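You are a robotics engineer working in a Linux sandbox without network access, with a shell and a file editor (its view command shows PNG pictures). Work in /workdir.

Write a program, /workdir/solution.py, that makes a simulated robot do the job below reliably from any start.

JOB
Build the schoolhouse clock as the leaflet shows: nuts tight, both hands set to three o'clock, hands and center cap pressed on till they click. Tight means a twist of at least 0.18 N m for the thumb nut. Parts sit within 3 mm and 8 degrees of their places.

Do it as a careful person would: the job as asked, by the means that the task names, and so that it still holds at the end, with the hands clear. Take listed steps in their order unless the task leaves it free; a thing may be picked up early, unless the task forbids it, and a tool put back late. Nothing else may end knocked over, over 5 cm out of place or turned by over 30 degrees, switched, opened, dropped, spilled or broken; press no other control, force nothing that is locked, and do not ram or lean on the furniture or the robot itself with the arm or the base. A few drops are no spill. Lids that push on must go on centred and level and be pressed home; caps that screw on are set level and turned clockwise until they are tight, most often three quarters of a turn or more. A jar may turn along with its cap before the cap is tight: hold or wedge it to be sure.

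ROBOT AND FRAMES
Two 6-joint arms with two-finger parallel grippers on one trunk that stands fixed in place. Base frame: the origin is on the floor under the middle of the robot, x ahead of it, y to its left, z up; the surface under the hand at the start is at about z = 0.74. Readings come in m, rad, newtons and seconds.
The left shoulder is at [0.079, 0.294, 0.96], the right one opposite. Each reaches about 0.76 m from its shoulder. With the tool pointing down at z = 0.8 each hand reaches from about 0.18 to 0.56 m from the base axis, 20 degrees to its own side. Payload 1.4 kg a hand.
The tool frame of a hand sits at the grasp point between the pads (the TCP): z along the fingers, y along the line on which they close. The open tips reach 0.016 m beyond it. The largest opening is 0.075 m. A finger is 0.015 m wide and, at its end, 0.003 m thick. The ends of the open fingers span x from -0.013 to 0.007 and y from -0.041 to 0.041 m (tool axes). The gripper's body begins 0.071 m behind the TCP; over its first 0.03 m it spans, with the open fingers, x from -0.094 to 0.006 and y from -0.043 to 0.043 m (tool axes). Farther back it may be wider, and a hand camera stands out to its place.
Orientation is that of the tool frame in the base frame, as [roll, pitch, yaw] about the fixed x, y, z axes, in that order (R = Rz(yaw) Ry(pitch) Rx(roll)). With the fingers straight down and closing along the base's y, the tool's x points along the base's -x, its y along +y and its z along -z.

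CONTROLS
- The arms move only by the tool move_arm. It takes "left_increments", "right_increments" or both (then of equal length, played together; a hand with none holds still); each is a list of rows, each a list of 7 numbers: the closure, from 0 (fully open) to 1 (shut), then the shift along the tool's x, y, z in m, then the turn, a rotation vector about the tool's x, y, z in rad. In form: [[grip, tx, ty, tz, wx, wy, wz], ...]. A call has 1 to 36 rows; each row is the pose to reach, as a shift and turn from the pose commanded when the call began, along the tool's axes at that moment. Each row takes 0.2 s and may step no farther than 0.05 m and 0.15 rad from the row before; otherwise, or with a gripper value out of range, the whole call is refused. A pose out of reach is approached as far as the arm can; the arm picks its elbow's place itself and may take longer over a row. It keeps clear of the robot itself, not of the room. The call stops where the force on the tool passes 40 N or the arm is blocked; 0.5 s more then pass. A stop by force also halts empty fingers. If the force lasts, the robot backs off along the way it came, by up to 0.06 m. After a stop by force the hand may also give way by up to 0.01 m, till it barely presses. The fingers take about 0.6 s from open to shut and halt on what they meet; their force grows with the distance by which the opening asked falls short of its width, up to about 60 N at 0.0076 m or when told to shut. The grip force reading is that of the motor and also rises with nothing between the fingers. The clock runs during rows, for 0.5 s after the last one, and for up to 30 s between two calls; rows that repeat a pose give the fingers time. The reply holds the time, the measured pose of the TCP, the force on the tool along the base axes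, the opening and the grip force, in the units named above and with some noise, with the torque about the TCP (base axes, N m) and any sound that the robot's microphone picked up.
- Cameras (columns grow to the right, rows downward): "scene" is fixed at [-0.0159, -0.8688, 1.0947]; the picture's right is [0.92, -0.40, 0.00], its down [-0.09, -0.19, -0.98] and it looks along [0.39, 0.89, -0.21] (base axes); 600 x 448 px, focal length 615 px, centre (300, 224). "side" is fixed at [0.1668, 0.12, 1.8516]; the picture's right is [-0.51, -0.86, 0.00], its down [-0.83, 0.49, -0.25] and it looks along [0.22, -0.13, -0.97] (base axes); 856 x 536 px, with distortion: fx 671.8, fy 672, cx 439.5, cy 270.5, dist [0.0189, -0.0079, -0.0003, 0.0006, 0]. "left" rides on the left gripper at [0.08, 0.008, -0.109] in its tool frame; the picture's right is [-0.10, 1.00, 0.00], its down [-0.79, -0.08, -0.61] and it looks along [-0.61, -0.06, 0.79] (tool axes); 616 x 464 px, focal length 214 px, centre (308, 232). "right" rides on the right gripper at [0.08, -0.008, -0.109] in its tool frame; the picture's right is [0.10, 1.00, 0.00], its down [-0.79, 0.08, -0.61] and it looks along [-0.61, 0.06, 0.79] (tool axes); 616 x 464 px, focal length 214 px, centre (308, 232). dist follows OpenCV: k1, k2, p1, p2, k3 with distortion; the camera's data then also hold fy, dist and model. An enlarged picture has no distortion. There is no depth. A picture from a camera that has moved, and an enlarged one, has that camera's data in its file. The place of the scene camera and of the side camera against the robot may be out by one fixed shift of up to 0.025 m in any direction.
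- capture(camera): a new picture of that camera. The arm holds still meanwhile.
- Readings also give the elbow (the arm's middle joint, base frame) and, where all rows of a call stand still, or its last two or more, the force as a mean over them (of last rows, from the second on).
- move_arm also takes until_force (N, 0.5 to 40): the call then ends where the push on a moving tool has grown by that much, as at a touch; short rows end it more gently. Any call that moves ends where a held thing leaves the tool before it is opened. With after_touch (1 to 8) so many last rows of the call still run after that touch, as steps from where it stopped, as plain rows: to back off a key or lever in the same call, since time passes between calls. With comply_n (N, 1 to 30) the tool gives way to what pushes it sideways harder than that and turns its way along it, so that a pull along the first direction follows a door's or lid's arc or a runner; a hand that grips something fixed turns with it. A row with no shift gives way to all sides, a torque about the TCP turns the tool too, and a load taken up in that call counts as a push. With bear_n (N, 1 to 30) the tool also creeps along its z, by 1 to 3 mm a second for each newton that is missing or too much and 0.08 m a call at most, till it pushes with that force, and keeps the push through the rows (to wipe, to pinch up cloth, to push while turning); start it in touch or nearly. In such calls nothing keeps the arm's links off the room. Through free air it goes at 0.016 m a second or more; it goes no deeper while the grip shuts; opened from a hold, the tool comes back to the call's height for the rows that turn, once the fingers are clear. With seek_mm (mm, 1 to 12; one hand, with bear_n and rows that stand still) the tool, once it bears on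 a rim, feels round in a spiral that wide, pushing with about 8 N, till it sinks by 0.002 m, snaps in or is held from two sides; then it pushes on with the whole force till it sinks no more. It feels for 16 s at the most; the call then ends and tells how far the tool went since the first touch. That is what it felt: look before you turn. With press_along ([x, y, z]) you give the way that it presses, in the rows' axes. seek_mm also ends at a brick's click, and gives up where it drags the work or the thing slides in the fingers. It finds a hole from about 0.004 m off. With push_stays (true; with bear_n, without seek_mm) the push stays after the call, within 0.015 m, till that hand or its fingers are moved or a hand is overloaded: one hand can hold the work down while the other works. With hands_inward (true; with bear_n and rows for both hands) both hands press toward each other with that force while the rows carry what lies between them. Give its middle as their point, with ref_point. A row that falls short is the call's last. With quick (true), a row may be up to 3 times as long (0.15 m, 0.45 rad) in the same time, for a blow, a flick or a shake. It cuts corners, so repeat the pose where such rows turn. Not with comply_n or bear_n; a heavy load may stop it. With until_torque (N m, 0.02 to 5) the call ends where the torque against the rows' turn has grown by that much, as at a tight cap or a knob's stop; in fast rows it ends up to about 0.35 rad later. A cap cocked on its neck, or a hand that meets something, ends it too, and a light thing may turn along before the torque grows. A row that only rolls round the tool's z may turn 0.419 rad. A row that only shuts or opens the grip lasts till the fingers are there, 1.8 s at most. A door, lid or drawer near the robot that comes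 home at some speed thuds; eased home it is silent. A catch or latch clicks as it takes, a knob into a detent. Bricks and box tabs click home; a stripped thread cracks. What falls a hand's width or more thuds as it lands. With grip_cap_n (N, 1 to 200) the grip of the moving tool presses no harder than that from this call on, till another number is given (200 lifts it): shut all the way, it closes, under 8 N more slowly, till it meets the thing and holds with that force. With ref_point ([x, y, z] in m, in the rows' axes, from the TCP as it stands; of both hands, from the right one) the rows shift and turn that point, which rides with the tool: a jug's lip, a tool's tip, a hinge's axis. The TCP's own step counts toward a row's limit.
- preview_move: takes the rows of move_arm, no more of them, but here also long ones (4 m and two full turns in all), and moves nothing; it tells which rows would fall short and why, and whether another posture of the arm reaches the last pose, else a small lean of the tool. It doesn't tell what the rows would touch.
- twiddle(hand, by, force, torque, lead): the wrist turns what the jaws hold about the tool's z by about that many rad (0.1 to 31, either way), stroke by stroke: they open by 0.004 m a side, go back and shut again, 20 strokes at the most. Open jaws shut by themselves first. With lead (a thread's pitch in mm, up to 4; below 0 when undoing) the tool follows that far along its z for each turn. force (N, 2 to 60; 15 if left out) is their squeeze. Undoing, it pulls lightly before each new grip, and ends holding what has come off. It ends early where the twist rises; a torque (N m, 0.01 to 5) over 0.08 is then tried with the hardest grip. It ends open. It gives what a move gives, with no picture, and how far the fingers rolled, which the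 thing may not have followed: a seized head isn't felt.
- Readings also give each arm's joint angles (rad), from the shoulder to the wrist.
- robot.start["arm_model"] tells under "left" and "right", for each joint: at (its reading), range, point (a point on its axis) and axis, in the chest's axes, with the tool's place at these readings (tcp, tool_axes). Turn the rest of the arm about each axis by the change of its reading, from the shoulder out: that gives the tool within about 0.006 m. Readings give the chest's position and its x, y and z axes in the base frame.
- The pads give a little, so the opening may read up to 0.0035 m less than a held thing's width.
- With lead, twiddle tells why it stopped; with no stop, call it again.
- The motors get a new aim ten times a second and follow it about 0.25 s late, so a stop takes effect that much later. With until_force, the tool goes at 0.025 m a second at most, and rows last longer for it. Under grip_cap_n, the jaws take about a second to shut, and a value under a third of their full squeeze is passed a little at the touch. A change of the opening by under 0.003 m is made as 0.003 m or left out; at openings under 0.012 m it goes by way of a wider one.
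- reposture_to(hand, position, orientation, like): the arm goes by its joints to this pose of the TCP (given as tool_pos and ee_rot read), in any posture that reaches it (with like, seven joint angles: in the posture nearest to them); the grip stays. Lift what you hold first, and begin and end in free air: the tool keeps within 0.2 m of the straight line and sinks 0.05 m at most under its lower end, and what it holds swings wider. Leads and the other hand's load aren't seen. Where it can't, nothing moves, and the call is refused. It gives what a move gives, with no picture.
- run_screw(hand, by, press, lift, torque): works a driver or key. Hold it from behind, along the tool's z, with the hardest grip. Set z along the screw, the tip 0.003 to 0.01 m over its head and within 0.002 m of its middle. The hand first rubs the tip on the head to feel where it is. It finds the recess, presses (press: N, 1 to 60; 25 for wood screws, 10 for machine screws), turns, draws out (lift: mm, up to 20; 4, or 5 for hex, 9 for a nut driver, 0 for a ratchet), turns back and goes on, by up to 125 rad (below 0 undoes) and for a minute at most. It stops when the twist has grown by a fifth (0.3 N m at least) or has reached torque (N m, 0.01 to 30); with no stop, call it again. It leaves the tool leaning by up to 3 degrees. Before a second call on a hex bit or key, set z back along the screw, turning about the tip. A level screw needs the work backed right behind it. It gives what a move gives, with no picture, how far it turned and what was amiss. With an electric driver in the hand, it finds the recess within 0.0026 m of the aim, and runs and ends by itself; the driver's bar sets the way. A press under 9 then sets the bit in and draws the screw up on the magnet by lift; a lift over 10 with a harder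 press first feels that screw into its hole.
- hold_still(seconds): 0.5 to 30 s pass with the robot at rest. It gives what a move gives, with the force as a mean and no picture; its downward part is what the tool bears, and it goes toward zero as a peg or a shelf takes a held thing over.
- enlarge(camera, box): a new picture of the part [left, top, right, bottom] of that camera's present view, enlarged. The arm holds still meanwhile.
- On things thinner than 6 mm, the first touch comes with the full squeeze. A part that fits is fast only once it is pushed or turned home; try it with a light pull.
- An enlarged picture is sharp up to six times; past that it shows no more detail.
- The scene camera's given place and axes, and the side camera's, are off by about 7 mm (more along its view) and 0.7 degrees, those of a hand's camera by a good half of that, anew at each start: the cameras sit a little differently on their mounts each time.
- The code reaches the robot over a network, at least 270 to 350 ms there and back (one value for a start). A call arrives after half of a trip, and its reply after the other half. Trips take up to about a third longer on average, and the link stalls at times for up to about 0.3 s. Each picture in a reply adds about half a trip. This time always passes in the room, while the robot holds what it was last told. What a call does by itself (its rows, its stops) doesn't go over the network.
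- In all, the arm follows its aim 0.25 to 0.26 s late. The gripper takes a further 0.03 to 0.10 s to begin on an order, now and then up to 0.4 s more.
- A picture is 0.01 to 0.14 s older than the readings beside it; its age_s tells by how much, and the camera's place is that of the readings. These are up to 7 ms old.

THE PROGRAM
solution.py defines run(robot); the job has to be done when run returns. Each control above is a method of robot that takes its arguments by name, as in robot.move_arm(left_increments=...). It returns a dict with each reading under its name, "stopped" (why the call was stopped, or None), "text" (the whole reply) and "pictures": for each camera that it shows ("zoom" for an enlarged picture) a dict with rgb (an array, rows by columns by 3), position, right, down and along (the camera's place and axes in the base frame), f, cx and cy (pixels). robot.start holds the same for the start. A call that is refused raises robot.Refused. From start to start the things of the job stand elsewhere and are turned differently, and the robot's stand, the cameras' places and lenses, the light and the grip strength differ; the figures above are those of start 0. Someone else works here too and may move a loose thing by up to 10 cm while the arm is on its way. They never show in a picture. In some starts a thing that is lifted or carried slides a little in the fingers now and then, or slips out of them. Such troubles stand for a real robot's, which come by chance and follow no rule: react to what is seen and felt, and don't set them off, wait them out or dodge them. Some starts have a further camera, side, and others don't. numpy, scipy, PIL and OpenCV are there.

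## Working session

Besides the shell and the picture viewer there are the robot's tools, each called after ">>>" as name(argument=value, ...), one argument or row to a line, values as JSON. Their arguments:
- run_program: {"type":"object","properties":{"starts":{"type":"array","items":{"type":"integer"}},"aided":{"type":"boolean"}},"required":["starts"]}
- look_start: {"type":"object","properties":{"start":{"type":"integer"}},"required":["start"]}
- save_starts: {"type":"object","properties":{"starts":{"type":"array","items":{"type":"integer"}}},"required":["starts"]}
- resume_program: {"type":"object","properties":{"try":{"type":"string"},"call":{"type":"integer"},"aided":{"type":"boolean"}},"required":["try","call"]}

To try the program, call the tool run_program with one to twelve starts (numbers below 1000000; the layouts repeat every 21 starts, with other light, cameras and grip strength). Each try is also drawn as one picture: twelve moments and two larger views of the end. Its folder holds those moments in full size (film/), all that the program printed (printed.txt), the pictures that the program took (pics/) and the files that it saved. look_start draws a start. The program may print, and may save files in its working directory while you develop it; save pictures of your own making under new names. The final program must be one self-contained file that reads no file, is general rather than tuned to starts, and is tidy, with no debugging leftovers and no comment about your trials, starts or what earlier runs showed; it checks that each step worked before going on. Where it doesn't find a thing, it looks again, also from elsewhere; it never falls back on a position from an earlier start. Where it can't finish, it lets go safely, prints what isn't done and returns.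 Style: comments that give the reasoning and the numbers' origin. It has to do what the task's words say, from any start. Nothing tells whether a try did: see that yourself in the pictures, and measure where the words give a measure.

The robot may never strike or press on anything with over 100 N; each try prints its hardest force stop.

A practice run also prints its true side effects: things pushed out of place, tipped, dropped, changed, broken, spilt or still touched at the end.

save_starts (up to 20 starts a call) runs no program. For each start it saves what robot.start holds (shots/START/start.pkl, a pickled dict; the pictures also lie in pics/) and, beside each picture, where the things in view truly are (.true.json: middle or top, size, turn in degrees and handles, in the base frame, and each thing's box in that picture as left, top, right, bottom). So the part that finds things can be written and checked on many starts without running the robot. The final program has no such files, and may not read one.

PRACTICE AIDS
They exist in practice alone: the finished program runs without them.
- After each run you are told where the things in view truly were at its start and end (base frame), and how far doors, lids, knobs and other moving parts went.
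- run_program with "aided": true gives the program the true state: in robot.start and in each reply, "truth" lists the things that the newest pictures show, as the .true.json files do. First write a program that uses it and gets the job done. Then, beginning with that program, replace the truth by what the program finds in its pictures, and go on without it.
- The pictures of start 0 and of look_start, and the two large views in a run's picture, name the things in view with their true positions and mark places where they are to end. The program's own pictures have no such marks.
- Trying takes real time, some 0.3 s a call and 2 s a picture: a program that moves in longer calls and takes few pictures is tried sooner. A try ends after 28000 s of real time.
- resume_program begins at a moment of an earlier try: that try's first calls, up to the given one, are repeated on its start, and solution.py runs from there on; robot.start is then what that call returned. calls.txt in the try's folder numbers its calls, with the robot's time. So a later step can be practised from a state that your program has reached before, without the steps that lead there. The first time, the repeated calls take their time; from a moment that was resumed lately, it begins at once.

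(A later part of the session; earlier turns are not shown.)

```bash
cd /workdir; cat src/a_base.py src/d_arm.py
```

```text
"""Build the schoolhouse clock."""
import re
from contextlib import suppress

import cv2
import numpy as np
from scipy import ndimage
from scipy.optimize import least_squares
from scipy.spatial.distance import cdist
from scipy.spatial.transform import Rotation

inv = np.linalg.inv
norm = np.linalg.norm
MM = 1e-3
DEG = np.pi / 180


class Trouble(Exception):
    """A step did not work out; the caller may look again and retry."""


# ---------------------------------------------------------------- geometry

def rot(vector):
    return Rotation.from_rotvec(vector).as_matrix()


def rotvec(R):
    return Rotation.from_matrix(R).as_rotvec()


def about(axis, angle):
    """Rotation about a frame axis (0, 1, 2); angle may be an array."""
    angle = np.asarray(angle, float)
    i, j = (axis + 1) % 3, (axis + 2) % 3
    R = np.zeros(angle.shape + (3, 3))
    R[..., axis, axis] = 1
    R[..., i, i] = R[..., j, j] = np.cos(angle)
    R[..., j, i] = np.sin(angle)
    R[..., i, j] = -np.sin(angle)
    return R


def pose(R=np.eye(3), p=(0, 0, 0)):
    """4 x 4 pose(s) from rotation(s) and position(s)."""
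    R, p = np.asarray(R, float), np.asarray(p, float)
    T = np.zeros(np.broadcast_shapes(R.shape[:-2], p.shape[:-1]) + (4, 4))
    T[..., :3, :3], T[..., :3, 3], T[..., 3, 3] = R, p, 1
    return T


def shift(x=0.0, y=0.0, z=0.0):
    return pose(p=(x, y, z))


def spin(angle):
    return pose(about(2, angle))


def apply(T, points):
    return np.asarray(points) @ T[:3, :3].T + T[:3, 3]


def twist(T):
    return np.r_[T[:3, 3], rotvec(T[:3, :3])]


def untwist(x):
    return pose(rot(x[3:]), x[:3])


def wrap(angle):
    return (angle + np.pi) % (2 * np.pi) - np.pi


def yaw_of(T):
    return np.arctan2(T[1, 0], T[0, 0])


def flat(T):
    """The pose with its z axis set upright."""
    return pose(about(2, yaw_of(T)), T[:3, 3])


# -------------------------------------------------------------- kinematics
# Link sizes and joint ranges are those of robot.start["arm_model"].  The six
# angles here are base yaw, shoulder, elbow, wrist pitch, wrist side tilt and
# roll, with the same sense for both arms.

DOWN = np.diag([-1.0, 1.0, -1.0])      # fingers down, closing along y
UPPER_ARM = 0.264
FOREARM = np.array([0.245, 0, 0.060])
WRIST_DROP = 0.074                     # pitch axis to the wrist's centre
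WRIST_TO_TCP = np.array([0.044, 0, 0.1663])
FULL_STRETCH = UPPER_ARM + norm(FOREARM)
LOWEST = np.array([-2.58, -1.535, 0.24, -1.535, -1.535, -2.059])
HIGHEST = np.array([2.58, 2.059, 3.054, 1.535, 1.535, 2.059])


def forward(base, q):
    """Pose of the TCP for six joint angles."""
    elbow = q[1] + q[2] - np.pi / 2
    pitch = elbow + q[3] - np.pi / 2
    wrist = ((0.02, 0, 0) + about(1, q[1]) @ (0, 0, UPPER_ARM)
             + about(1, elbow) @ FOREARM + about(1, pitch) @ (0, 0, -WRIST_DROP))
    R = about(2, q[0]) @ about(1, pitch) @ about(0, q[4]) @ about(2, q[5]) @ DOWN
    return pose(R, base + about(2, q[0]) @ wrist + R @ WRIST_TO_TCP)


def inverse(base, T):
    """Joint angles for TCP pose(s), and the stretch (m) that is left."""
    R = T[..., :3, :3]
    wrist = T[..., :3, 3] - R @ WRIST_TO_TCP - base
    yaw = np.arctan2(wrist[..., 1], wrist[..., 0])
    M = about(2, -yaw) @ R @ DOWN
    pitch = np.arctan2(M[..., 0, 2], M[..., 2, 2])
    x = np.hypot(wrist[..., 0], wrist[..., 1]) - 0.02 + WRIST_DROP * np.sin(pitch)
    z = wrist[..., 2] + WRIST_DROP * np.cos(pitch)
    span = np.hypot(x, z)
    cosine = (UPPER_ARM ** 2 + span ** 2 - FOREARM @ FOREARM) / (2 * UPPER_ARM * span)
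    shoulder = np.pi / 2 - np.arctan2(z, x) - np.arccos(np.clip(cosine, -1, 1))
    elbow = np.arctan2(FOREARM[2], FOREARM[0]) - np.arctan2(
        z - UPPER_ARM * np.cos(shoulder), x - UPPER_ARM * np.sin(shoulder))
    q = np.stack([yaw, shoulder, elbow - shoulder + np.pi / 2, pitch - elbow + np.pi / 2,
                  -np.arcsin(np.clip(M[..., 1, 2], -1, 1)),
                  np.arctan2(M[..., 1, 0], M[..., 1, 1])], -1)
    return q, FULL_STRETCH - span


def way(base, A, B):
    """Poses from A to B: evenly by the joints, but with the height on a straight line."""
    a, b = inverse(base, A)[0], inverse(base, B)[0]
    n = 2 + int(max(norm(B[:3, 3] - A[:3, 3]) / 0.03, norm(b - a) / 0.12))
    poses = []
    for t in (1 - np.cos(np.arange(1, n + 1) * np.pi / n)) / 2:
        poses.append(forward(base, a + t * (b - a)))
        poses[-1][2, 3] = A[2, 3] + t * (B[2, 3] - A[2, 3])
    return poses


def tool_axes(yaw, tilt=0.0):
    """Fingers down, leaning by tilt so that they point towards azimuth yaw."""
    return about(2, yaw) @ about(1, -np.asarray(tilt, float)) @ DOWN


# --------------------------------------------------------------------- arm

TABLE = 0.74
# Friction makes each joint trail its aim by this much (rad), as small moves to
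# and fro show; the shoulder's grows by 0.028 for each metre of the hand's lever.
SLACK = np.array([5, 4, 8, 6.5, 3.5, 6.5]) * 1e-3
# N m per rad by which a joint is held off its aim, from pushes on the table.
STIFFNESS = np.array([80, 80, 80, 10, 10, 10])
# What the motors' readings miss: six joint offsets (rad), then the bending
# (rad per m of lever under the hand's weight) of joints two to five.
FLAWS = np.array([0, -0.02, 0, 0, 0, 0, 0.025, 0.01, 0.12, 0.06])
FLAWS_SIGMA = np.array([0.015, 0.02, 0.03, 0.04, 0.04, 0.05, 0.03, 0.05, 0.06, 0.08])
HAND_CENTRE = np.array([-0.04, 0, -0.12])
FULL_OPENING = 0.075


def camera_pose(picture):
    axes = np.array([picture["right"], picture["down"], picture["along"]], float).T
    return pose(Rotation.from_matrix(axes).as_matrix(), picture["position"])


def view_of(picture, T):
    return View(np.asarray(picture["rgb"], np.float32), picture["f"],
                (picture["cx"] - 0.5, picture["cy"] - 0.5), T)


def between(A, B, step=0.03, turn=0.12):
    """Evenly spaced poses on the straight way from A (left out) to B."""
    way = twist(inv(A) @ B)
    n = max(1, int(np.ceil(max(norm(way[:3]) / step, norm(way[3:]) / turn))))
    return [A @ untwist(way * k / n) for k in range(1, n + 1)]


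class Arm:
    """One arm.  Poses passed in are true ones; aims and readings are the motors'."""

    def __init__(self, robot, side):
        self.robot, self.side = robot, side
        self.base = np.array([0.06, 0.3 if side == "left" else -0.3, 0.96])
        self.partner = None        # the other arm
        self.flaws = FLAWS.copy()
        self.sag = np.zeros(6)     # by how much the joints rest short of their aim here
        self.opening = FULL_OPENING
        self.load = None           # the part in the fingers
        self.held = None           # its pose in the tool frame
        self.grasp = None          # the tool's pose on it, as that was planned
        self.snaps = 0             # how many clicks have been heard
        self.astray = False        # after a stop, the robot's aim is not known exactly
        self.note(robot.start)
        self.aim = self.reading
        self.mount = inv(self.reading) @ camera_pose(robot.start["pictures"][side])
        self.balance = white_balance(robot.start["pictures"][side]["rgb"])

    def call(self, control, **arguments):
        try:
            reply = getattr(self.robot, control)(**arguments)
        except self.robot.Refused as refusal:
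            raise Trouble(f"{control} was refused: {refusal}") from refusal
        self.snaps += "snap" in reply["text"]
        return reply

    def note(self, reply):
        self.reply = reply
        self.reading = pose(Rotation.from_euler("xyz", reply[self.side + "_ee_rot"]).as_matrix(),
                            reply[self.side + "_tool_pos"])
        self.width = reply[self.side + "_gripper_width"]

    def joints(self, T):
        return inverse(self.base, T)[0]

    def joint_room(self, T):
        """How far (rad) the joints are from their ends at true pose(s) T."""
        q = self.joints(T) - self.flaws[:6]
        return np.minimum(q - LOWEST, HIGHEST - q).min(-1)

    def azimuth(self, point):
        return np.arctan2(point[1] - self.base[1], point[0] - self.base[0])

    def levers(self, q):
        """How far (m) the hand's weight hangs out from joints two to five."""
        elbow = q[1] + q[2] - np.pi / 2
        pitch = elbow + q[3] - np.pi / 2
        hand = (apply(forward(self.base, q), HAND_CENTRE) - self.base) @ about(2, q[0])
        joints = np.cumsum([0.02, UPPER_ARM * np.sin(q[1]), (about(1, elbow) @ FOREARM)[0]])
        return np.r_[hand[0] - joints, -hand[1] * np.cos(pitch)]

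    def errors(self, q, flaws):
        return flaws[:6] + np.r_[0, flaws[6:] * self.levers(q), 0]

    def actual(self, reading):
        q = self.joints(reading)
        return forward(self.base, q + self.errors(q, self.flaws))

    def nominal(self, T):
        """What the motors read when the tool truly is at T."""
        q = true = self.joints(T)
        for _ in range(3):
            q = true - self.errors(q, self.flaws)
        return forward(self.base, q)

    @property
    def tool(self):
        return self.actual(self.reading)

    def play(self, aims, opening=None, **options):
        """Run through the aims, in as few calls as the limits on rows allow."""
        if opening is not None:
            self.opening = opening
        grip = float(np.clip(1 - self.opening / FULL_OPENING, 0, 1))
        turn = 0.40 if options.get("quick") else 0.14
        steps = []
        for T in aims:
            steps += between(steps[-1] if steps else self.aim, T, 0.045, turn)
        while steps:
            rows = [np.zeros(6)]
            for T in steps[:36]:
                row = twist(inv(self.aim) @ T)
                if norm(row[3:] - rows[-1][3:]) > np.pi:         # past half a turn
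                    row[3:] *= 1 - 2 * np.pi / norm(row[3:])
                if norm(row[3:] - rows[-1][3:]) > 1.06 * turn or norm(row[3:]) > 4.2:
                    break
                rows.append(row)
            steps = steps[len(rows) - 1:]
            self.note(self.call("move_arm", **options, **{
                self.side + "_increments": [[grip, *map(float, row)] for row in rows[1:]]}))
            record("play", self, options, rows[1:])  #dev
            short = re.search(r"out of reach[^\n]*?row (\d+)", self.reply["text"])
            if self.reply["stopped"]:      # the robot then aims both arms where they are
                for arm in (self, self.partner):
                    arm.note(self.reply)
                    arm.aim, arm.astray = arm.reading, True
                raise Trouble(f"the {self.side} arm was stopped: {self.reply['stopped']}")
            self.aim = self.aim @ untwist(rows[int(short.group(1)) - 1 if short else -1])
            if short:
                self.astray = True
                raise Trouble(f"the {self.side} arm fell short")

    def reset_aim(self):
        """Rows are steps from the robot's last aim; this is the one call that sets it outright."""
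        self.aim = self.reading
        self.note(self.call(
            "reposture_to", hand=self.side, position=self.reply[self.side + "_tool_pos"],
            orientation=self.reply[self.side + "_ee_rot"], like=self.reply[self.side + "_joint angles"]))
        self.astray = False

    def travel(self, stops, opening=None):
        """Go through free air by way of these poses."""
        aims = [self.aim]
        for T in stops:
            aims += way(self.base, aims[-1], self.nominal(T))
        self.play(aims[1:], opening)
        self.sag = np.zeros(6)
        if norm((self.aim - self.reading)[:3, 3]) > 0.035:      # it trails by 0.02 at most
            self.astray = True
            raise Trouble(f"the {self.side} arm did not arrive")

    def bend(self, q, push):
        """How far beyond q the joints must aim to push down with this force."""
        z = [forward(self.base, q + d)[2, 3] for d in np.eye(7, 6) * 1e-5]
        return -push * (np.array(z[:6]) - z[6]) / 1e-5 / STIFFNESS

    def follow(self, poses, opening=None, push=0.0, **options):
        """Run through true poses, each joint led by its slack so that none lags.

        push (N, one for all poses or one each) is kept up after the last pose.
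        """
        q = np.array([self.joints(self.nominal(T)) for T in poses])
        q = q + [self.bend(a, n) for a, n in zip(q, np.broadcast_to(push, len(q)))]
        steps = np.diff(q, axis=0, prepend=[self.joints(self.reading)])
        slack = SLACK + (0, 0.028 * self.levers(q[-1])[0], 0, 0, 0, 0)
        lead = slack * np.tanh(steps / (0.3 * max(0.1, 1 / len(q)) * slack))
        self.play([forward(self.base, a + self.sag) for a in np.vstack([q + lead, q[-1:]])],
                  opening, **options)

    def glide(self, T, step=0.01):
        """Go straight to T."""
        self.follow(between(self.tool, T, step))

    def settle(self, T, step=0.01):
        """Glide through free air; half of the miss is taken for sag, the rest for chance."""
        self.glide(T, step)
        self.sag = self.sag + 0.5 * (self.joints(self.nominal(T)) - self.joints(self.reading))

    def ease(self):
        """Stop pushing."""
        self.play(between(self.aim, self.reading, 0.012))

    def above(self, T, height):
        """The pose this much over T, drawn in or leaning where the arm needs that."""
        T = shift(z=height) @ T
        while inverse(self.base, T)[1] < 0.012:
            T = shift(*about(2, self.azimuth(T[:3, 3])) @ (-0.003, 0, 0)) @ T
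        q = self.joints(T)
        q[3] = min(q[3], HIGHEST[3] + self.flaws[3] - 0.07)
        return forward(self.base, q)

    def rise(self, height):
        self.glide(self.above(self.tool, height), 0.012)

    def holds(self, part):
        return abs(self.width - GRIPS[part.name][0] * MM) < 0.005

    def tool_for(self, T):
        """The tool pose that brings the load to T; a round one need not be turned for it."""
        if self.load is None or self.load.name in ROUND:
            T = T @ spin(yaw_of(self.grasp @ self.held))
        return T @ inv(self.held)

    def set_fingers(self, opening):
        self.play([self.aim], opening)

    def look(self, points=None, margin=1.25):
        """A picture of the hand's camera, enlarged round the points if any are given."""
        T = self.tool @ self.mount
        if points is None:
            reply, name = self.call("capture", camera=self.side), self.side
        else:
            whole = view_of(self.robot.start["pictures"][self.side], T)
            size = np.array([whole.width, whole.height])
            uv = whole.pixels(points)
            half = size / 2 * np.clip((np.ptp(uv, axis=0) / size).max() * margin, 1 / 6, 1)
            middle = np.clip((uv.min(0) + uv.max(0)) / 2, half, size - half)
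            box = [int(x) for x in np.r_[middle - half, middle + half]]
            reply, name = self.call("enlarge", camera=self.side, box=box), "zoom"
        view = view_of(reply["pictures"][name], T)
        view.rgb = view.rgb * self.balance
        view.hide(finger_shape(self.width), self.tool)
        return view
```

```bash
cd /workdir; cat src/f_room.py src/g_bench.py
```

```text
# -------------------------------------------------------------------- room
# The table is mapped on a grid.  Nothing is known about things that are not
# of the kit, except that the bare table does not show where they stand.

CELL = 0.003
GRID_CORNER = np.array([-0.09, -0.72])
GRID = GRID_CORNER + CELL * np.indices((340, 480)).transpose(1, 2, 0)
LEVELS = np.array([3, 8.5, 12, 16, 23, 31, 38, 47, 62, 80, 100, 130, 160, 200, 250]) * MM


def cell(points):
    index = np.round((np.asarray(points)[..., :2] - GRID_CORNER) / CELL).astype(int)
    index = np.clip(index, 0, np.array(GRID.shape[:2]) - 1)
    return index[..., 0], index[..., 1]


def distance_to(mask):
    return CELL * cv2.distanceTransform((~mask).astype(np.uint8), cv2.DIST_L2, 5).clip(0, 999)


def heights_of(pieces):
    """A map of how high above the table these convex pieces stand."""
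    heights = np.zeros(GRID.shape[:2], np.float32)
    for piece in sorted(pieces, key=lambda piece: piece[:, 2].max()):
        paint(heights, ((piece[:, :2] - GRID_CORNER) / CELL)[:, ::-1], piece[:, 2].max() - TABLE)
    return heights


def bare_pixels(view, near):
    """Where the picture has the colour that the table has round a point.

    Shadows keep the ratios of the colours.  The table is bluer than the wall
    and the paper, so the bluer of the grey pixels give its tint.
    """
    tint, cast, green = tints(view.rgb)
    ground = view.on_plane(np.indices(tint.shape)[::-1].transpose(1, 2, 0), TABLE)
    grey = (np.abs(tint) < 0.35) & (np.abs(cast) < 0.12) & (green > 4.2) & (view.hidden == 0)
    sample = grey & (norm(ground - near, axis=2) < 0.22)
    if sample.sum() < 1500:
        return None
    tint -= np.percentile(tint[sample], 65)
    return ((tint > -0.045) & (tint < 0.11) & (np.abs(cast - np.median(cast[sample])) < 0.06)
            & (green > np.median(green[sample]) - 0.65))


class Room:
    """The bare table, its near edge, the walls at its ends, and foreign things."""

    def __init__(self, views, kit, near):
        """kit lists (shape, pose) of the parts as they lay when the views were taken."""
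        ground = np.dstack([GRID, np.full(GRID.shape[:2], TABLE)])
        votes = np.zeros((2,) + GRID.shape[:2])
        for view in views:
            bare = bare_pixels(view, near)
            if bare is None:
                continue
            uv = view.pixels(ground)
            u, v = np.clip(uv, 0, (view.width - 1, view.height - 1)).astype(int).transpose(2, 0, 1)
            covered = sum(view.labels(shape, T) > 0 for shape, T in kit)
            seen = view.inside(uv) & (view.hidden[v, u] == 0) & (covered[v, u] == 0)
            weight = seen / norm(ground - view.T[:3, 3], axis=2) ** 2
            votes += weight * bare[v, u], weight
        under_kit = heights_of([piece for shape, T in kit for piece, _ in moved(shape, T)]) > 0
        bare = (votes[0] > 0.4 * votes[1]) | (distance_to(under_kit) < 0.012)
        # Specks of either kind are noise: the smallest thing here is 17 mm wide.
        bare = ndimage.binary_opening(ndimage.binary_closing(bare, iterations=2), iterations=4)
        regions, _ = ndimage.label(bare)
        self.bare = np.isin(regions, regions[under_kit & bare])

        # The near edge is the side, facing the robot, along which most table lies.
        points, best = GRID[self.bare], 0
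        for angle in np.arange(-60, 61) * DEG:
            depth = points @ (np.cos(angle), np.sin(angle))
            edge = np.percentile(depth, 1)
            count = (depth < edge + 0.03).sum()
            if count > best:
                best, self.axes, self.edge = count, about(2, angle)[:2, :2], edge
        # Where the table ends to the left or right, a wall has to be expected.
        across = points @ self.axes[:, 1]
        self.ends = np.percentile(across, (0.3, 99.7))
        # A foreign thing may be taller the wider it is: the leaflet rises by 1.6 to 1.
        foreign = ~self.bare & (GRID @ self.axes[:, 0] > self.edge + 0.015)
        self.heights = foreign * np.clip(1.6 * distance_to(self.bare), 0.02, LEVELS[-1])


def hand_balls(opening):
    """Centres (tool frame) and radii of balls that enclose a hand.

    The farther from the fingertips, the less sure is a ball's place, so 3 % of
    that distance are added to its radius.
    """
    half = opening / MM / 2
    balls = [(x, side * (half + y), z, radius)
             for xs, y, z, radius in (((-3.5, 4), 1.5, 13.5, 2.5), ((-10, 2), 2.5, 2, 4.5),
                                      ((-22, -10, 1), 4, -10, 6), ((-34, -17, -1), 8, -30, 8),
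                                      ((-80, -55, -30, -6), 12, -58, 13))
             for x in xs for side in (-1, 1)]
    balls += [(x, y, -85, 17) for x in (-78, -44, -9) for y in (-46, -15, 15, 46)]
    balls += [(x, y, -115, 21) for x in (25, 58, 88) for y in (-8, 8)]       # camera
    balls += [(-44, 0, -145, 50), (-44, 0, -195, 55), (-44, 0, -240, 52)]    # wrist
    balls = np.array(balls) * MM
    return balls[:, :3], balls[:, 3] + 0.03 * norm(balls[:, :3] - (0, 0, TIP_Z), axis=1)


def carried(T, points):
    """Points of the tool frame in the base frame, for an array of tool poses."""
    return points @ np.swapaxes(T[..., :3, :3], -1, -2) + T[..., None, :3, 3]


def off_platform(points):
    """Distance from the block that the arms stand on, with the robot's own margin."""
    return np.hypot(np.maximum(points[..., 0] - 0.15, 0), np.maximum(points[..., 2] - 0.895, 0))


class Obstacles:
    """The room, these convex pieces, and for each arm the rest of the robot."""

    def __init__(self, room, pieces, robot):
        self.room, self.robot = room, robot
        heights = np.maximum(room.heights, heights_of(pieces))
        self.maps = np.dstack([distance_to(heights > low) for low in np.r_[MM, LEVELS[:-1]]])

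    def distance(self, arm, points):
        above = np.maximum(points[..., 2:] - TABLE - LEVELS, 0)
        across = points[..., :2] @ self.room.axes[:, 1]
        centres, radii = self.robot[arm]
        return np.minimum.reduce([
            np.hypot(self.maps[cell(points)], above).min(-1), off_platform(points),
            across - self.room.ends[0], self.room.ends[1] - across,
            (cdist(points.reshape(-1, 3), centres) - radii).min(1).reshape(across.shape)])

    def clearance(self, arm, T, opening):
        """Free room (m) round the hand at tool pose(s) T; only its tips may near the table."""
        centres, radii = hand_balls(opening)
        points = carried(T, centres)
        over_table = (points[..., 2] - TABLE - radii)[..., centres[:, 2] < -0.02].min(-1)
        return np.minimum((self.distance(arm, points) - radii).min(-1), over_table)


# ------------------------------------------------------------------- bench

KIT = ("back", "dial", "minute gear", "double gear", "hour gear", "nut", "nut", "nut",
       "hour hand", "minute hand", "cap")
# Arguments of outlook().  The first is where a hand rests; the first four
# show the whole table, the others are for a second look.
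OUTLOOKS = ((0, 0.16, 0, 0.26), (0.6, 0.26, 0.3, 0.24), (0.55, 0.42, 0.6, 0.22),
            (0, 0.24, 0.3, 0.26), (0.3, 0.36, 0.45, 0.2), (0.8, 0.34, 0.3, 0.17),
            (0.3, 0.22, 0, 0.17), (0.5, 0.5, 0.7, 0.18))
# Roll, tilt and distance of the views of the back that calibrate an arm.
POSTURES = ((0, 0.35, 0.28), (1.3, 0.25, 0.17), (-1.3, 0.25, 0.17), (0, 0, 0.12), (0.5, 0.7, 0.2))
# How far (m, rad) a pose may be from its guess: before calibration, and after.
UNSURE = (0.02, 0.02, 0.02, 0.06, 0.06, 0.15)
LYING = (0.01, 0.01, 0.002, 0.004, 0.004, 0.3)


def extent(name):
    return norm(corners(SHAPES[name], np.eye(4))[:, :2], axis=1).max()


def on_table(T):
    return pose(about(2, yaw_of(T)), (T[0, 3], T[1, 3], TABLE))


class Part:
    def __init__(self, name):
        self.name, self.shape = name, SHAPES[name]
        self.pose = None       # where it lies loose; None if not known, held or fitted
        self.seat = None       # once it is on the back, its pose there
        self.fast = False      # it has clicked, or is screwed tight
        self.done = False      # and it has been seen to sit right
        self.strokes = 0       # how often a nut has been turned


class Bench:
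    """The arms, and all that is known of what lies on the table."""

    def __init__(self, robot):
        self.arms = [Arm(robot, "left"), Arm(robot, "right")]
        self.arms[0].partner, self.arms[1].partner = self.arms[::-1]
        self.parts = [Part(name) for name in KIT]
        self.back, self.dial = self.parts[:2]
        self.room = None

    def placed(self):
        """Each part that is not in a hand or missing, with its pose."""
        return ([(part, part.pose) for part in self.parts if part.pose is not None]
                + [(part, self.back.pose @ part.seat) for part in self.parts
                   if part.seat is not None and self.back.pose is not None])

    # Getting about

    def obstacles(self, without=(), axis=None, resting=False):
        """All but the parts without and the pieces that stand on the vertical axis.

        resting supposes the other hand at rest, wherever it is now.
        """
        pieces = [piece for part, T in self.placed() if part not in without
                  for piece, _ in moved(part.shape, T)
                  if axis is None or norm(piece.mean(0)[:2] - axis[:2]) > 0.005]
        columns = [arm.base - (0, 0, down) for arm in self.arms for down in (0, 0.06)]
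        robot = {}
        for arm in self.arms:
            other = arm.partner
            T = outlook(other, *OUTLOOKS[0]) if resting else other.tool
            centres, radii = hand_balls(other.opening)
            # The robot refuses to bring its arms closer than about 25 mm.
            robot[arm] = (np.vstack([apply(T, centres), columns]), np.r_[radii + 0.025, [0.06] * 4])
        return Obstacles(self.room, pieces, robot)

    def go(self, arm, T, opening=None):
        """Travel to T by the lowest way that keeps clear of everything."""
        if self.room is None:
            return arm.travel([T], opening)
        obstacles, start, best = self.obstacles(), arm.tool, (-np.inf, None)
        widest = max(arm.width, opening or 0)
        load = np.zeros((1, 3)) if arm.load is None else corners(arm.load.shape, arm.held)[::3]

        def raised(T, height):
            lowest = apply(T, np.vstack([load, [(0, 0, TIP_Z)]]))[:, 2].min()
            return arm.above(T, max(TABLE + height - lowest, 0))

        def routes():
            yield [T]
            # The wrist rolls on the way; where that hits something, at the end or the start.
            for roll in (None, arm.joints(start)[5], arm.joints(T)[5]):
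                for height in (0.04, 0.06, 0.085, 0.11, 0.15, 0.2):
                    A, B = raised(start, height), raised(T, height)
                    rolled = [] if roll is None else [
                        raised(forward(arm.base, np.r_[arm.joints(P)[:5], roll]), height)
                        for P in (A, B)]
                    yield [A, *rolled, B, T]

        for stops in routes():
            poses = np.array([start] + [P for A, B in zip([start] + stops, stops)
                                        for P in way(arm.base, A, B)])
            if arm.joint_room(poses).min() < min(0.02, arm.joint_room(start) - 0.01):
                continue
            points = carried(poses, load)
            room = np.minimum.reduce([obstacles.clearance(arm, poses, widest),
                                      obstacles.distance(arm, points).min(1),
                                      points[..., 2].min(1) - TABLE])
            # In full flight the arm sags and cuts corners by up to 15 mm.
            needed = np.minimum.reduce([
                room[end] - 0.002 + 0.4 * norm(poses[:, :3, 3] - poses[end, :3, 3], axis=1)
                for end in (0, -1)]).clip(max=0.02)
            best = max(best, ((room - needed).min(), stops), key=lambda option: option[0])
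            if best[1] is stops: self.why = (arm, poses, room, needed, obstacles, widest, points)  #dev
            if best[0] >= 0:
                break
        log("go", arm.side, len(best[1] or ()), best[0] * 1e3, mm(T))  #dev
        if best[0] < -0.012:
            raise Trouble("there is no clear way")
        arm.travel(best[1], opening)

    def rest(self, arm):
        T = outlook(arm, *OUTLOOKS[0])
        if norm(arm.tool[:3, 3] - T[:3, 3]) > 0.04:
            self.go(arm, T)

    # Finding things

    def survey(self):
        """Calibrate both arms, find the parts and map the table."""
        for arm in self.arms:
            self.rest(arm)
        calibration, views = Calibration(self.arms), []
        for arm in self.arms:
            self.calibrate(arm, calibration)
            self.rest(arm)
        for arm in self.arms:
            for where in OUTLOOKS[3::-1]:
                self.go(arm, outlook(arm, *where))
                views.append(self.spot(arm, self.parts, 0.75))
        self.search()
        self.room = Room(views, [(part.shape, T) for part, T in self.placed()],
                         self.back.pose[:3, 3])
        self.views = views  #dev

    def calibrate(self, arm, calibration):
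        """Look at the fingers, and at the back in five postures."""
        mounted, count = False, 0
        for where in OUTLOOKS[1:]:
            self.go(arm, outlook(arm, *where))
            whole = arm.look()
            guesses = [place_in(whole, "back", T, 0.05, UNSURE) for T in blobs(whole, "back")]
            guess, share = max(guesses + [(None, 0)], key=lambda guess: guess[1])
            log("back?", share, len(guesses))  #dev
            if share > 0.6:
                break
        else:
            raise Trouble("the clock's back is nowhere to be seen")
        for roll, tilt, distance in POSTURES * 2:
            self.go(arm, lookout(arm, apply(guess, (0, 0.015, 0)), roll, tilt, distance))
            mounted = mounted or find_mount(arm)
            view = arm.look(corners(self.back.shape, guess), 1.5)
            T, share = place_in(view, "back", guess, 0.05, UNSURE, (0, -0.1, 0.1))
            snap("back", view, (self.back.shape, T))  #dev
            log("posture", share, mm(T))  #dev
            if share > 0.6:
                guess = self.back.pose = on_table(calibration.add(arm, T))
                count += 1
            if count >= len(POSTURES) and mounted:
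                log("flaws", arm.flaws * 1e3, calibration.misfit(np.r_[self.arms[0].flaws, self.arms[1].flaws])[20:].std())  #dev
                return
        raise Trouble(f"the {arm.side} hand's camera could not be calibrated")

    def missing(self, parts):
        return [part for part in parts if part.pose is None and part.seat is None
                and all(arm.load is not part for arm in self.arms)]

    def look(self, arm, points=None, margin=1.25):
        """A picture in which the arm's load and the other hand are masked."""
        view, other = arm.look(points, margin), arm.partner
        if arm.load:
            view.hide(arm.load.shape, arm.tool @ arm.held)
        # A hand that pushes is bent by some millimetres, so its fingers are taken wider.
        view.hide([piece for piece in finger_shape(other.width) + finger_shape(other.width + 0.012)
                   if apply(inv(view.T) @ other.tool, piece[0])[:, 2].min() > 0.02], other.tool)
        return view

    def spot(self, arm, parts, needed, whole=None):
        """From where the arm is, look for those of the parts that are missing."""
        whole = whole or self.look(arm)
        bare = bare_pixels(whole, whole.on_plane(whole.centre, TABLE))
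        for name in dict.fromkeys(part.name for part in self.missing(parts)):
            missing = [part for part in self.missing(parts) if part.name == name]
            shape, steps = self.clock_shape() if name == "back" else SHAPES[name], LOOKS[name][1]
            for T in blobs(whole, "dial" if name == "back" and self.dial.seat is not None else name):
                if not missing or any(norm(T[:2, 3] - at[:2, 3]) < 0.6 * extent(part.name)
                                      for part, at in self.placed()):
                    continue
                # The leaflet shows the same parts, but without table round them.
                uv = whole.pixels(apply(T, circle(2 * extent(name) / MM + 16, 0)))
                u, v = uv[whole.inside(uv)].astype(int).T
                if bare is not None and bare[v, u].sum() < 0.25 * len(uv):
                    continue
                T, score = match(whole, shape, T, 0.015 + 0.3 * extent(name),
                                 np.arange(steps) * 2 * np.pi / steps)
                if score > 0.1:
                    view = self.look(arm, corners(shape, T), 1.6)
                    T, share = place_in(view, name, T, 0.01, LYING, shape=shape)
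                    log("spot", name, score, share, mm(T))  #dev
                    snap("spot" + name, view, (shape, T))  #dev
                    if share > needed - 0.1 * (name in LARGE):
                        missing.pop(0).pose = on_table(T)
        return whole

    def search(self):
        """Look from many places, less strictly the second time, till no part is missing."""
        for needed in (0.75, 0.66):
            for arm in self.arms:
                for where in OUTLOOKS[1:]:
                    if not self.missing(self.parts):
                        return
                    self.rest(arm.partner)
                    self.go(arm, outlook(arm, *where))
                    self.spot(arm, self.parts, needed)
        if self.missing(self.parts):
            raise Trouble("not found: " + ", ".join(p.name for p in self.missing(self.parts)))

    def watch(self, arm, complain=True):
        """Make sure that no loose part in view has been moved."""
        whole, gone = self.look(arm), {}
        for part, T in self.placed():
            uv = whole.pixels(corners(part.shape, T))
            if part.seat is not None or part is self.back or not whole.inside(uv, 10).all():
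                continue
            u, v = uv.astype(int).T
            if (whole.hidden[v, u].mean() < 0.2 and np.ptp(uv, axis=0).min() > 10
                    and match(whole, part.shape, T, 0.012)[1] < 0.1):
                gone[part], part.pose = T, None
        self.spot(arm, list(gone), 0.75, whole)
        shifted = [part.name for part, T in gone.items()
                   if part.pose is not None and norm(part.pose[:2, 3] - T[:2, 3]) > 0.015]
        for part in self.missing(gone):
            log("unseen", part.name)  #dev
            part.pose = gone[part]         # it may merely stand behind another
        if shifted and complain:
            raise Trouble("moved meanwhile: " + ", ".join(shifted))

    # Measuring closely

    def clock_shape(self):
        """The back, or the dial once that is on it, with the other fitted parts masking it."""
        shape = self.back.shape
        if self.dial.seat is not None:
            shape = moved(self.dial.shape, self.dial.seat) + coloured(
                [piece for piece, _ in STUDS], "unseen")
        return shape + [(corners(part.shape, part.seat), "unseen") for part in self.parts[2:]
                        if part.seat is not None]

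    def see_clock(self, arm, search=0.015):
        """Measure the clock's pose; it is known to within search (m)."""
        shape, T = self.clock_shape(), flat(self.back.pose)
        view = self.look(arm, corners(shape, T), 1.2)
        if search > 5 * MM:
            T, _ = match(view, shape, T, search, (0, -0.07, 0.07))
        T, share = fit(view, shape, T, (0.005, 0.005, 0.002, 0.002, 0.002, 0.1),
                       (30, 20, 12, 8, 4, 3, 2))
        snap("clock", view, (shape, T))  #dev
        log("clock", share, mm(T))  #dev
        if share < 0.4:
            self.back.pose = None
            raise Trouble("the clock is not where it was")
        self.back.pose = T

    def measure(self, view, part, T, search, sigma):
        """A part's pose from an enlarged picture, and the share of it that fits."""
        shape = self.clock_shape() if part is self.back else part.shape
        turns = (0, -0.15, 0.15) if LOOKS[part.name][1] > 1 else (0,)
        # Mostly the guess is right to a few pixels, and then no search can mislead.
        best = fit(view, shape, T, sigma, (8, 4, 3))
        if best[1] < 0.9:
            best = max(best, place_in(view, part.name, T, search, sigma, turns, shape),
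                       key=lambda result: result[1])
        snap(part.name, view, (shape, best[0]))  #dev
        return best

    def locate(self, arm, part, search):
        """Measure the pose of a loose part under the hand."""
        view = arm.look(corners(part.shape, part.pose), 1.3 + 2 * search / extent(part.name))
        T, share = self.measure(view, part, part.pose, search, LYING)
        log("locate", part.name, share, mm(T), "moved", (T - part.pose)[:3, 3] * 1e3)  #dev
        if share < 0.55:
            part.pose = None
            raise Trouble(f"the {part.name} is not where it was")
        part.pose = flat(T)

    def see_load(self, arm):
        """Measure how the part sits in the fingers, where it may have slid or tipped."""
        part, guess = arm.load, arm.tool @ arm.held
        if not arm.holds(part):
            raise Trouble(f"the {part.name} is not in the fingers")
        view = arm.look(corners(part.shape, guess), 1.7)
        T, share = self.measure(view, part, guess, 0.006, (0.003,) * 3 + (0.002, 0.002, 0.2))
        if share < 0.85:
            tipped, better = self.measure(view, part, T, 0.004, (0.003,) * 3 + (0.1, 0.1, 0.2))
            log("  tipped?", share, better, mm(inv(guess) @ tipped))  #dev
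            if better > share + 0.1:
                T, share = tipped, better
        # A middling fit is noisy, so it has to beat the pose that was known before.
        before = fit(view, part.shape, guess, (1e-6,) * 6, (3,))[1]
        log("load", part.name, share, before, arm.width * 1e3, "change", mm(inv(guess) @ T), "in tool", (inv(arm.tool) @ T)[:3, 3] * 1e3)  #dev
        if share > np.clip(before + 0.08, 0.55, 0.9):
            arm.held = inv(arm.tool) @ T
```

```bash
cd /workdir; cat src/h_plan.py src/j_job.py
```

```text
# ---------------------------------------------------------------- planning
# Efforts are arrays over arm, yaw of the grasp on the part, and tilt.  0 is
# comfortable, 1 is at the edge of what works, and infinity is impossible.

YAWS = np.arange(24) * np.pi / 12
TILTS = np.array([0, 0.2, 0.4, 0.55, 0.7, 0.8])    # beyond, the camera meets the table
TURNED = (np.arange(24)[:, None] + np.arange(24)) % 24
STAGING = 1.2          # the effort of setting a part down on the way
# The width (mm) of what the fingers grip, and their tips' height on the part:
# the back's long pin, the gears' tubes and pinion, the dial's ring, the hubs.
GRIPS = {"back": (6, 28), "minute gear": (12, 20), "double gear": (14, 7.5),
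         "hour gear": (21, 9), "dial": (50, 6), "nut": (25, 3), "hour hand": (27, 2.5),
         "minute hand": (20, 2.5), "cap": (17, 2.5)}
# Each part's place on the back (mm), its turn there (None if it is round), and
# the heights at which it hovers, meets what it goes on, and ends.
SEATS = {
    "minute gear": ((0, 0), None, 75, LONG_PIN_TOP, PLATE_TOP),
    "double gear": (SHORT_PIN, None, 68, SHORT_PIN_TOP, PLATE_TOP),
    "hour gear": ((0, 0), None, 75, 46.1, 14.7),
    "dial": ((0, 0), 0, 75, STUD_TOP, POST_TOP),
    "nut": (None, None, 50, STUD_TOP, POST_TOP + DIAL_TOP),
    "hour hand": ((0, 0), 0, 78, 45, 37.3),
    "minute hand": ((0, 0), np.pi / 2, 78, 54.1, 46.2),
    "cap": ((0, 0), None, 78, LONG_PIN_TOP, 55),
}
# What clicks on, and the opening at which the fingertips stand on its rim.
PRESSED = {"hour hand": 0.0195, "minute hand": 0.0115, "cap": 0.0}
ROUND = [name for name, seat in SEATS.items() if seat[1] is None]
CLOCK_RADIUS = 0.115
HOLD_PUSH = 18         # N; with 16 N the clock stood 0.33 N m before it slid
TIGHT = 0.33           # N m as read; the task's 0.18, the wrist's friction and noise
STROKE = 1.8           # a nut is turned from this roll to its opposite
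NUT_OPENING = 0.042


def grasp(name, yaw, tilt):
    """The tool's pose in the part's frame.

    A leaning finger reaches lowest with its front corner, so the more it
    leans, the nearer that corner is brought to the part's axis.
    """
    R, tilt = tool_axes(yaw, tilt), np.asarray(tilt, float)[..., None]
    ahead = 0.0055 * np.minimum(tilt / 0.7, 1)
    height = GRIPS[name][1] * MM + (0.0065 - ahead) * np.sin(tilt)
    return pose(R, height * (0, 0, 1) - ahead * R[..., 0] - TIP_Z * R[..., 2])


def opening_for(name):
    return GRIPS[name][0] * MM + 0.018


def headroom(name):
    """How far the fingers must rise from their grasp to pass over the part."""
    return corners(SHAPES[name], np.eye(4))[:, 2].max() - GRIPS[name][1] * MM + 0.014


def strain(margin):
    """Effort from a margin that is 0 at the limit and 1 where it is ample."""
    return np.where(margin < 0, np.inf, np.maximum(1 - margin, 0) ** 2)


def effort(arm, T, opening, obstacles, rise):
    """Of working at tool pose(s) T, and of coming down to there from rise above."""
    both = np.stack([T, shift(z=rise) @ T])
    total = (strain((inverse(arm.base, both)[1].min(0) - 0.012) / 0.025)
             + strain((arm.joint_room(both).min(0) - 0.08) / 0.2))
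    able = np.isfinite(total)
    total[able] += strain((obstacles.clearance(arm, T[able], opening) - 0.002) / 0.012)
    return total


def chain(first, second):
    """Efforts by arm, yaw, turn and tilt of one grasp used at two places."""
    return first[:, :, None] + second[:, TURNED]


def least(efforts):
    return np.unravel_index(np.argmin(efforts), efforts.shape)


def hold_points():
    """Spots on the dial's face, off its ring, that do not tip it off the posts."""
    grid = (np.indices((19, 19)).reshape(2, -1).T - 9) * 7.0
    posts = np.array(POSTS, np.float32)
    inside = np.array([cv2.pointPolygonTest(posts, tuple(p), True) > 9 for p in grid])
    grid = grid[inside & (norm(grid, axis=1) > 36) & (cdist(grid, posts).min(1) > 23)]
    return np.c_[grid, np.full(len(grid), POST_TOP + DIAL_TOP)] * MM


def stroke_poses(arm, tips, rolls):
    """The tool upright over a nut, with the fingertips at the point tips."""
    return pose(tool_axes(arm.azimuth(tips) + np.asarray(rolls) + arm.flaws[5]), tips + (0, 0, TIP_Z))


class Planner(Bench):
    """Chooses where the clock is built, and by which arm and grasp a part gets there."""

    def __init__(self, robot):
        super().__init__(robot)
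        self.station = None
        self.shunned = []      # (arm, tool pose) of grasps that have failed

    def efforts(self, name, T, obstacles, rise):
        """Of all grasps of a part at pose T."""
        tools = T @ grasp(name, YAWS[:, None], TILTS + np.zeros((24, 1)))
        total = np.array([effort(arm, tools, opening_for(name), obstacles, rise)
                          + 0.05 * np.minimum(arm.joints(tools)[..., 5] ** 2, 4)
                          for arm in self.arms])
        for arm, failed in self.shunned:
            total[self.arms.index(arm)] += 1.5 * (
                (norm(tools[..., :3, 3] - failed[:3, 3], axis=-1) < 0.02)
                & (norm(tools[..., :3, :3] - failed[:3, :3], axis=(-1, -2)) < 0.45))
        return total + 0.3 * TILTS

    def graspable(self, name):
        """A clock hand is gripped across its stem."""
        return np.where(name.endswith("hand") & (np.abs(np.cos(YAWS)) < 0.8), np.inf, 0)[:, None]

    def pick_efforts(self, part):
        # Of the part itself only the back's studs can be in the way.
        obstacles = self.obstacles([] if part is self.back else [part],
                                   part.pose[:3, 3] if part is self.back else None, True)
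        return self.graspable(part.name) + self.efforts(part.name, part.pose, obstacles,
                                                        headroom(part.name) + 0.01)

    def seat_efforts(self, name, clock, place=(0, 0), obstacles=None):
        """Of fitting a part on the clock; what is pressed on needs an upright tool."""
        own, turn, hover, _, final = SEATS[name]
        T = on_table(clock) @ shift(*np.r_[own or place, final + 6] * MM) @ spin(turn or 0)
        obstacles = obstacles or self.obstacles(axis=T[:3, 3], resting=True)
        total = self.efforts(name, T, obstacles, (hover - final - 6) * MM) + 2 * TILTS ** 2
        if name in PRESSED:
            total[..., 1:] = np.inf
        return total

    def free_spots(self, name, without, towards):
        """Places off the station with room for a part, the handiest first."""
        taken = ~self.room.bare | (heights_of(
            [piece for part, T in self.placed() if part is not without
             for piece, _ in moved(part.shape, T)]) > 0)
        if name != "back":
            taken |= norm(GRID - self.station, axis=2) < CLOCK_RADIUS
        spots = GRID[::6, ::6].reshape(-1, 2)
        room = distance_to(taken)[::6, ::6].ravel() - extent(name)
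        reach = cdist(spots, [arm.base[:2] for arm in self.arms])
        score = (np.minimum(room, 0.03) - 0.5 * np.maximum(reach.min(1) - 0.44, 0)
                 - 0.05 * norm(spots - towards[:2], axis=1))
        able = (room > 0.006) & (reach.min(1) < 0.62)
        return spots[able][np.argsort(-score[able])]

    def plan_staging(self, part, picks, seats):
        """The best place at which to set a part down on its way to the clock.

        Gives the effort of the whole way, and the first move: arm, yaw, tilt, pose.
        """
        name, best, tried = part.name, (np.inf, None), []
        obstacles = self.obstacles([part], resting=True)
        if name in ROUND:
            seats = np.broadcast_to(seats.min(1, keepdims=True), seats.shape)
        for spot in self.free_spots(name, part, self.station):
            if len(tried) < 50 and all(norm(spot - other) > 0.03 for other in tried):
                tried.append(spot)
                T = pose(part.pose[:3, :3], np.r_[spot, TABLE])
                there = self.efforts(name, T, obstacles, headroom(name) + 0.01)
                onward = chain(seats + self.graspable(name), there).min((0, 1, 3))
                # If no arm can take it on from there, it shall at least come nearer.
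                onward = np.minimum(onward, 8 + 10 * norm(spot - self.station))
                total = chain(picks, there) + onward[:, None] + STAGING
                a, yaw, turn, tilt = at = least(total)
                if total[at] < best[0]:
                    best = (total[at], (self.arms[a], YAWS[yaw], TILTS[tilt], T @ spin(YAWS[turn])))
        return best

    def plan_parking(self, arm):
        """Where the arm can set down what it holds."""
        part, obstacles, best = arm.load, self.obstacles(), (np.inf, None)
        for spot in self.free_spots(part.name, part, arm.tool[:3, 3])[:400:4]:
            T = pose(about(2, YAWS), np.r_[spot, TABLE])
            total = effort(arm, T @ arm.grasp, opening_for(part.name), obstacles,
                           headroom(part.name) + 0.01)
            if total.min() < best[0] - 0.2:
                best = (total.min(), T[np.argmin(total)])
        if best[1] is None:
            raise Trouble(f"there is no place to set the {part.name} down")
        return best[1]

    def plan_station(self):
        """Where one arm reaches the clock upright, the other leaning, and little is in the way."""
        spots = GRID[::3, ::3].reshape(-1, 2)
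        near, far = np.sort(cdist(spots, [arm.base[:2] for arm in self.arms]), 1).T
        fixed = self.room.heights > 0
        if self.dial.pose is not None:
            fixed = fixed | (heights_of([corners(self.dial.shape, self.dial.pose)]) > 0)
        depth, across = (spots @ self.room.axes).T
        total = (3 * strain((0.462 - near) / 0.05) + strain((near - 0.3) / 0.05)
                 + 2 * strain((0.62 - far) / 0.14)
                 + strain((depth - self.room.edge - 0.085) / 0.025)
                 + strain((self.room.ends[1] - across - 0.16) / 0.05)
                 + strain((across - self.room.ends[0] - 0.16) / 0.05)
                 + strain((distance_to(fixed)[cell(spots)] - CLOCK_RADIUS - 0.003) / 0.02))
        for part in self.parts[2:]:
            total += 0.25 * self.in_the_way(part, spots)
        log("station", spots[np.argmin(total)], total.min(), near[np.argmin(total)], far[np.argmin(total)])  #dev
        if not np.isfinite(total.min()):
            raise Trouble("there is no place within reach to build the clock")
        return spots[np.argmin(total)]

    def in_the_way(self, part, station):
        if part.pose is None:
            return False
        outline = corners(part.shape, part.pose)[::4, :2]
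        return cdist(np.atleast_2d(station), outline).min(1) < CLOCK_RADIUS + 0.005

    def plan_hold(self, arm, clock, nut, obstacles):
        """Effort and pose of the hand that holds the dial down, beside the one on the nut."""
        points = apply(clock, hold_points())
        swing, tilt, roll = np.meshgrid((-0.7, -0.35, 0, 0.35, 0.7), (0.5, 0.7, 0.85),
                                        (-1.5, -0.8, 0, 0.8, 1.5))
        R = (tool_axes(arm.azimuth(clock[:3, 3]) + swing, tilt) @ about(2, roll)).reshape(-1, 3, 3)
        corner = np.c_[np.clip(-5 * R[:, 2, :2], -1, 1) * (0.006, 0.003), np.full(len(R), TIP_Z)]
        T = pose(R, points[:, None] - np.einsum("nij,nj->ni", R, corner)).reshape(-1, 4, 4)
        T = T[norm(T[:, :2, 3] - nut[:2], axis=1) > 0.09]
        # The turning hand fills a body of revolution.
        centres, radii = hand_balls(NUT_OPENING)
        ring = np.c_[norm(centres[:, :2], axis=1), TIP_Z - centres[:, 2]]
        own, own_radii = hand_balls(0)
        balls = carried(T, own) - nut
        balls = np.stack([norm(balls[..., :2], axis=-1), balls[..., 2]], -1).reshape(-1, 2)
        gap = ((cdist(balls, ring) - radii).min(1).reshape(len(T), -1) - own_radii).min(1)
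        total = 2 * strain((gap - 0.015) / 0.03)
        able = np.isfinite(total)
        total[able] += effort(arm, shift(z=0.008) @ T[able], 0, obstacles, 0.03)
        for failed_arm, failed in self.shunned:
            total += 1.5 * (failed_arm is arm) * (norm(T - failed, axis=(1, 2)) < 0.4)
        # To push, the soft wrist aims far below the dial, and that aim must be allowed too.
        for k in np.argsort(total)[:np.isfinite(total).sum()]:
            q = arm.joints(arm.nominal(T[k]))
            q = q + arm.bend(q, HOLD_PUSH)
            if ((off_platform(apply(forward(arm.base, q), own)) > own_radii + 0.015).all()
                    and (q > LOWEST).all() and (q < HIGHEST).all()):
                self.gap = gap[k]  #dev
                return total[k], T[k]
        return np.inf, None

    def plan_nut(self, posts, turns):
        """Gives effort, the clock's pose, the post, the turning arm and the holder's pose."""
        best, present = (np.inf,), self.back.pose
        for turn in turns:
            clock = on_table(present)
            if turn:
                clock = pose(about(2, yaw_of(present) + turn), np.r_[self.station, TABLE])
            self.back.pose = clock
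            obstacles, self.back.pose = self.obstacles(resting=True), present
            for post in posts:
                tips = apply(clock, np.r_[post, POST_TOP + DIAL_TOP + 3] * MM)
                for arm in self.arms:
                    poses = stroke_poses(arm, tips + (0, 0, 0.016), np.linspace(-1.6, 1.6, 7))
                    total = (effort(arm, poses, NUT_OPENING, obstacles, 0.005).max()
                             + (STAGING + 0.1 * abs(turn) if turn else 0))
                    if total < best[0]:
                        more, hold = self.plan_hold(arm.partner, clock, tips, obstacles)
                        if total + more < best[0]:
                            best = (total + more, clock, post, arm, hold)
                            self.best_gap = self.gap  #dev
        return best


# --------------------------------------------------------------------- job

TRIES = 5


class Job(Builder):
    """The leaflet's steps in their order, each begun afresh after a mishap."""

    def get_clear(self, arm):
        """Stop pushing, let go of what is on the clock, and lift the hand."""
        arm.ease()
        if arm.load and (arm.load.seat is not None or not arm.holds(arm.load)):
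            arm.load = None
        if arm.load is None and arm.opening == 0:
            arm.set_fingers(arm.width + 0.01)
        low = TABLE + 0.11 - arm.tool[2, 3]
        if low > 0:
            arm.rise(min(low, 0.06))
        if arm.astray:
            arm.reset_aim()

    def recover(self):
        """Get back to empty hands at rest, and to knowing where everything is."""
        arms = sorted(self.arms, key=lambda arm: arm.load is None)
        for arm in arms:
            self.get_clear(arm)
        for arm in arms:
            self.rest(arm)
        if self.room is None:
            return
        for arm in arms:
            self.watch(arm, False)
        self.search()
        for arm in arms:
            if arm.load:
                self.put(arm, self.plan_parking(arm))

    def attempt(self, step, *arguments):
        self.shunned = []
        for tries in range(1, TRIES + 1):
            try:
                if tries > 1:
                    self.recover()
                return step(*arguments)
            except Trouble as trouble:
                log("TROUBLE", trouble)  #dev
                print("trouble:", round(NOW[0]), trouble)  #dev
                if tries == TRIES:
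                    raise

    def fit(self, part):
        """One step of the leaflet; the clock is first brought to its station."""
        if self.station is None or norm(self.back.pose[:2, 3] - self.station) > 0.025:
            if all(other.seat is None for other in self.parts):
                self.set_up()
            elif self.dial.done:
                self.slide_clock(pose(on_table(self.back.pose)[:3, :3], np.r_[self.station, TABLE]))
        if part.name == "nut":
            self.fit_nut()
        else:
            self.fit_part(part)

    def finish(self):
        """Pressing the cap on may have turned the hands, so they are read once more."""
        hour, minute = self.parts[-3:-1]
        if not minute.done:
            self.fit_part(minute)
        arm, _ = self.visit(self.parts[-1])
        minute.done = False
        self.inspect(arm, minute)
        hour.done = abs(yaw_of(self.see_fitted(arm, hour))) < 8 * DEG
        for arm in self.arms:
            self.rest(arm)

    def build(self, first=0):
        if self.room is None:
            self.attempt(self.survey)
            checkpoint(self, -1)  #dev
        for k, part in enumerate(self.parts[2:5] + [self.dial] + self.parts[5:]):
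            if k >= first:
                checkpoint(self, k)  #dev
                self.attempt(self.fit, part)
        checkpoint(self, 10)  #dev
        self.attempt(self.finish)

    def give_up(self):
        """Set down what is held and get clear, as far as that still works."""
        for arm in self.arms:
            with suppress(Trouble):
                self.get_clear(arm)
        for arm in sorted(self.arms, key=lambda arm: arm.load is not None):
            with suppress(Trouble):
                if arm.load:
                    self.put(arm, self.plan_parking(arm))
                self.rest(arm)


def run(robot):
    robot = Counted(robot)  #dev
    job = Job(robot)
    try:
        job.build()
    except Trouble as trouble:
        print("Given up:", trouble)
        job.give_up()
    undone = [part.name for part in job.parts[1:] if not part.done]
    print("Not done: " + ", ".join(undone) if undone else "The clock is built.")
```

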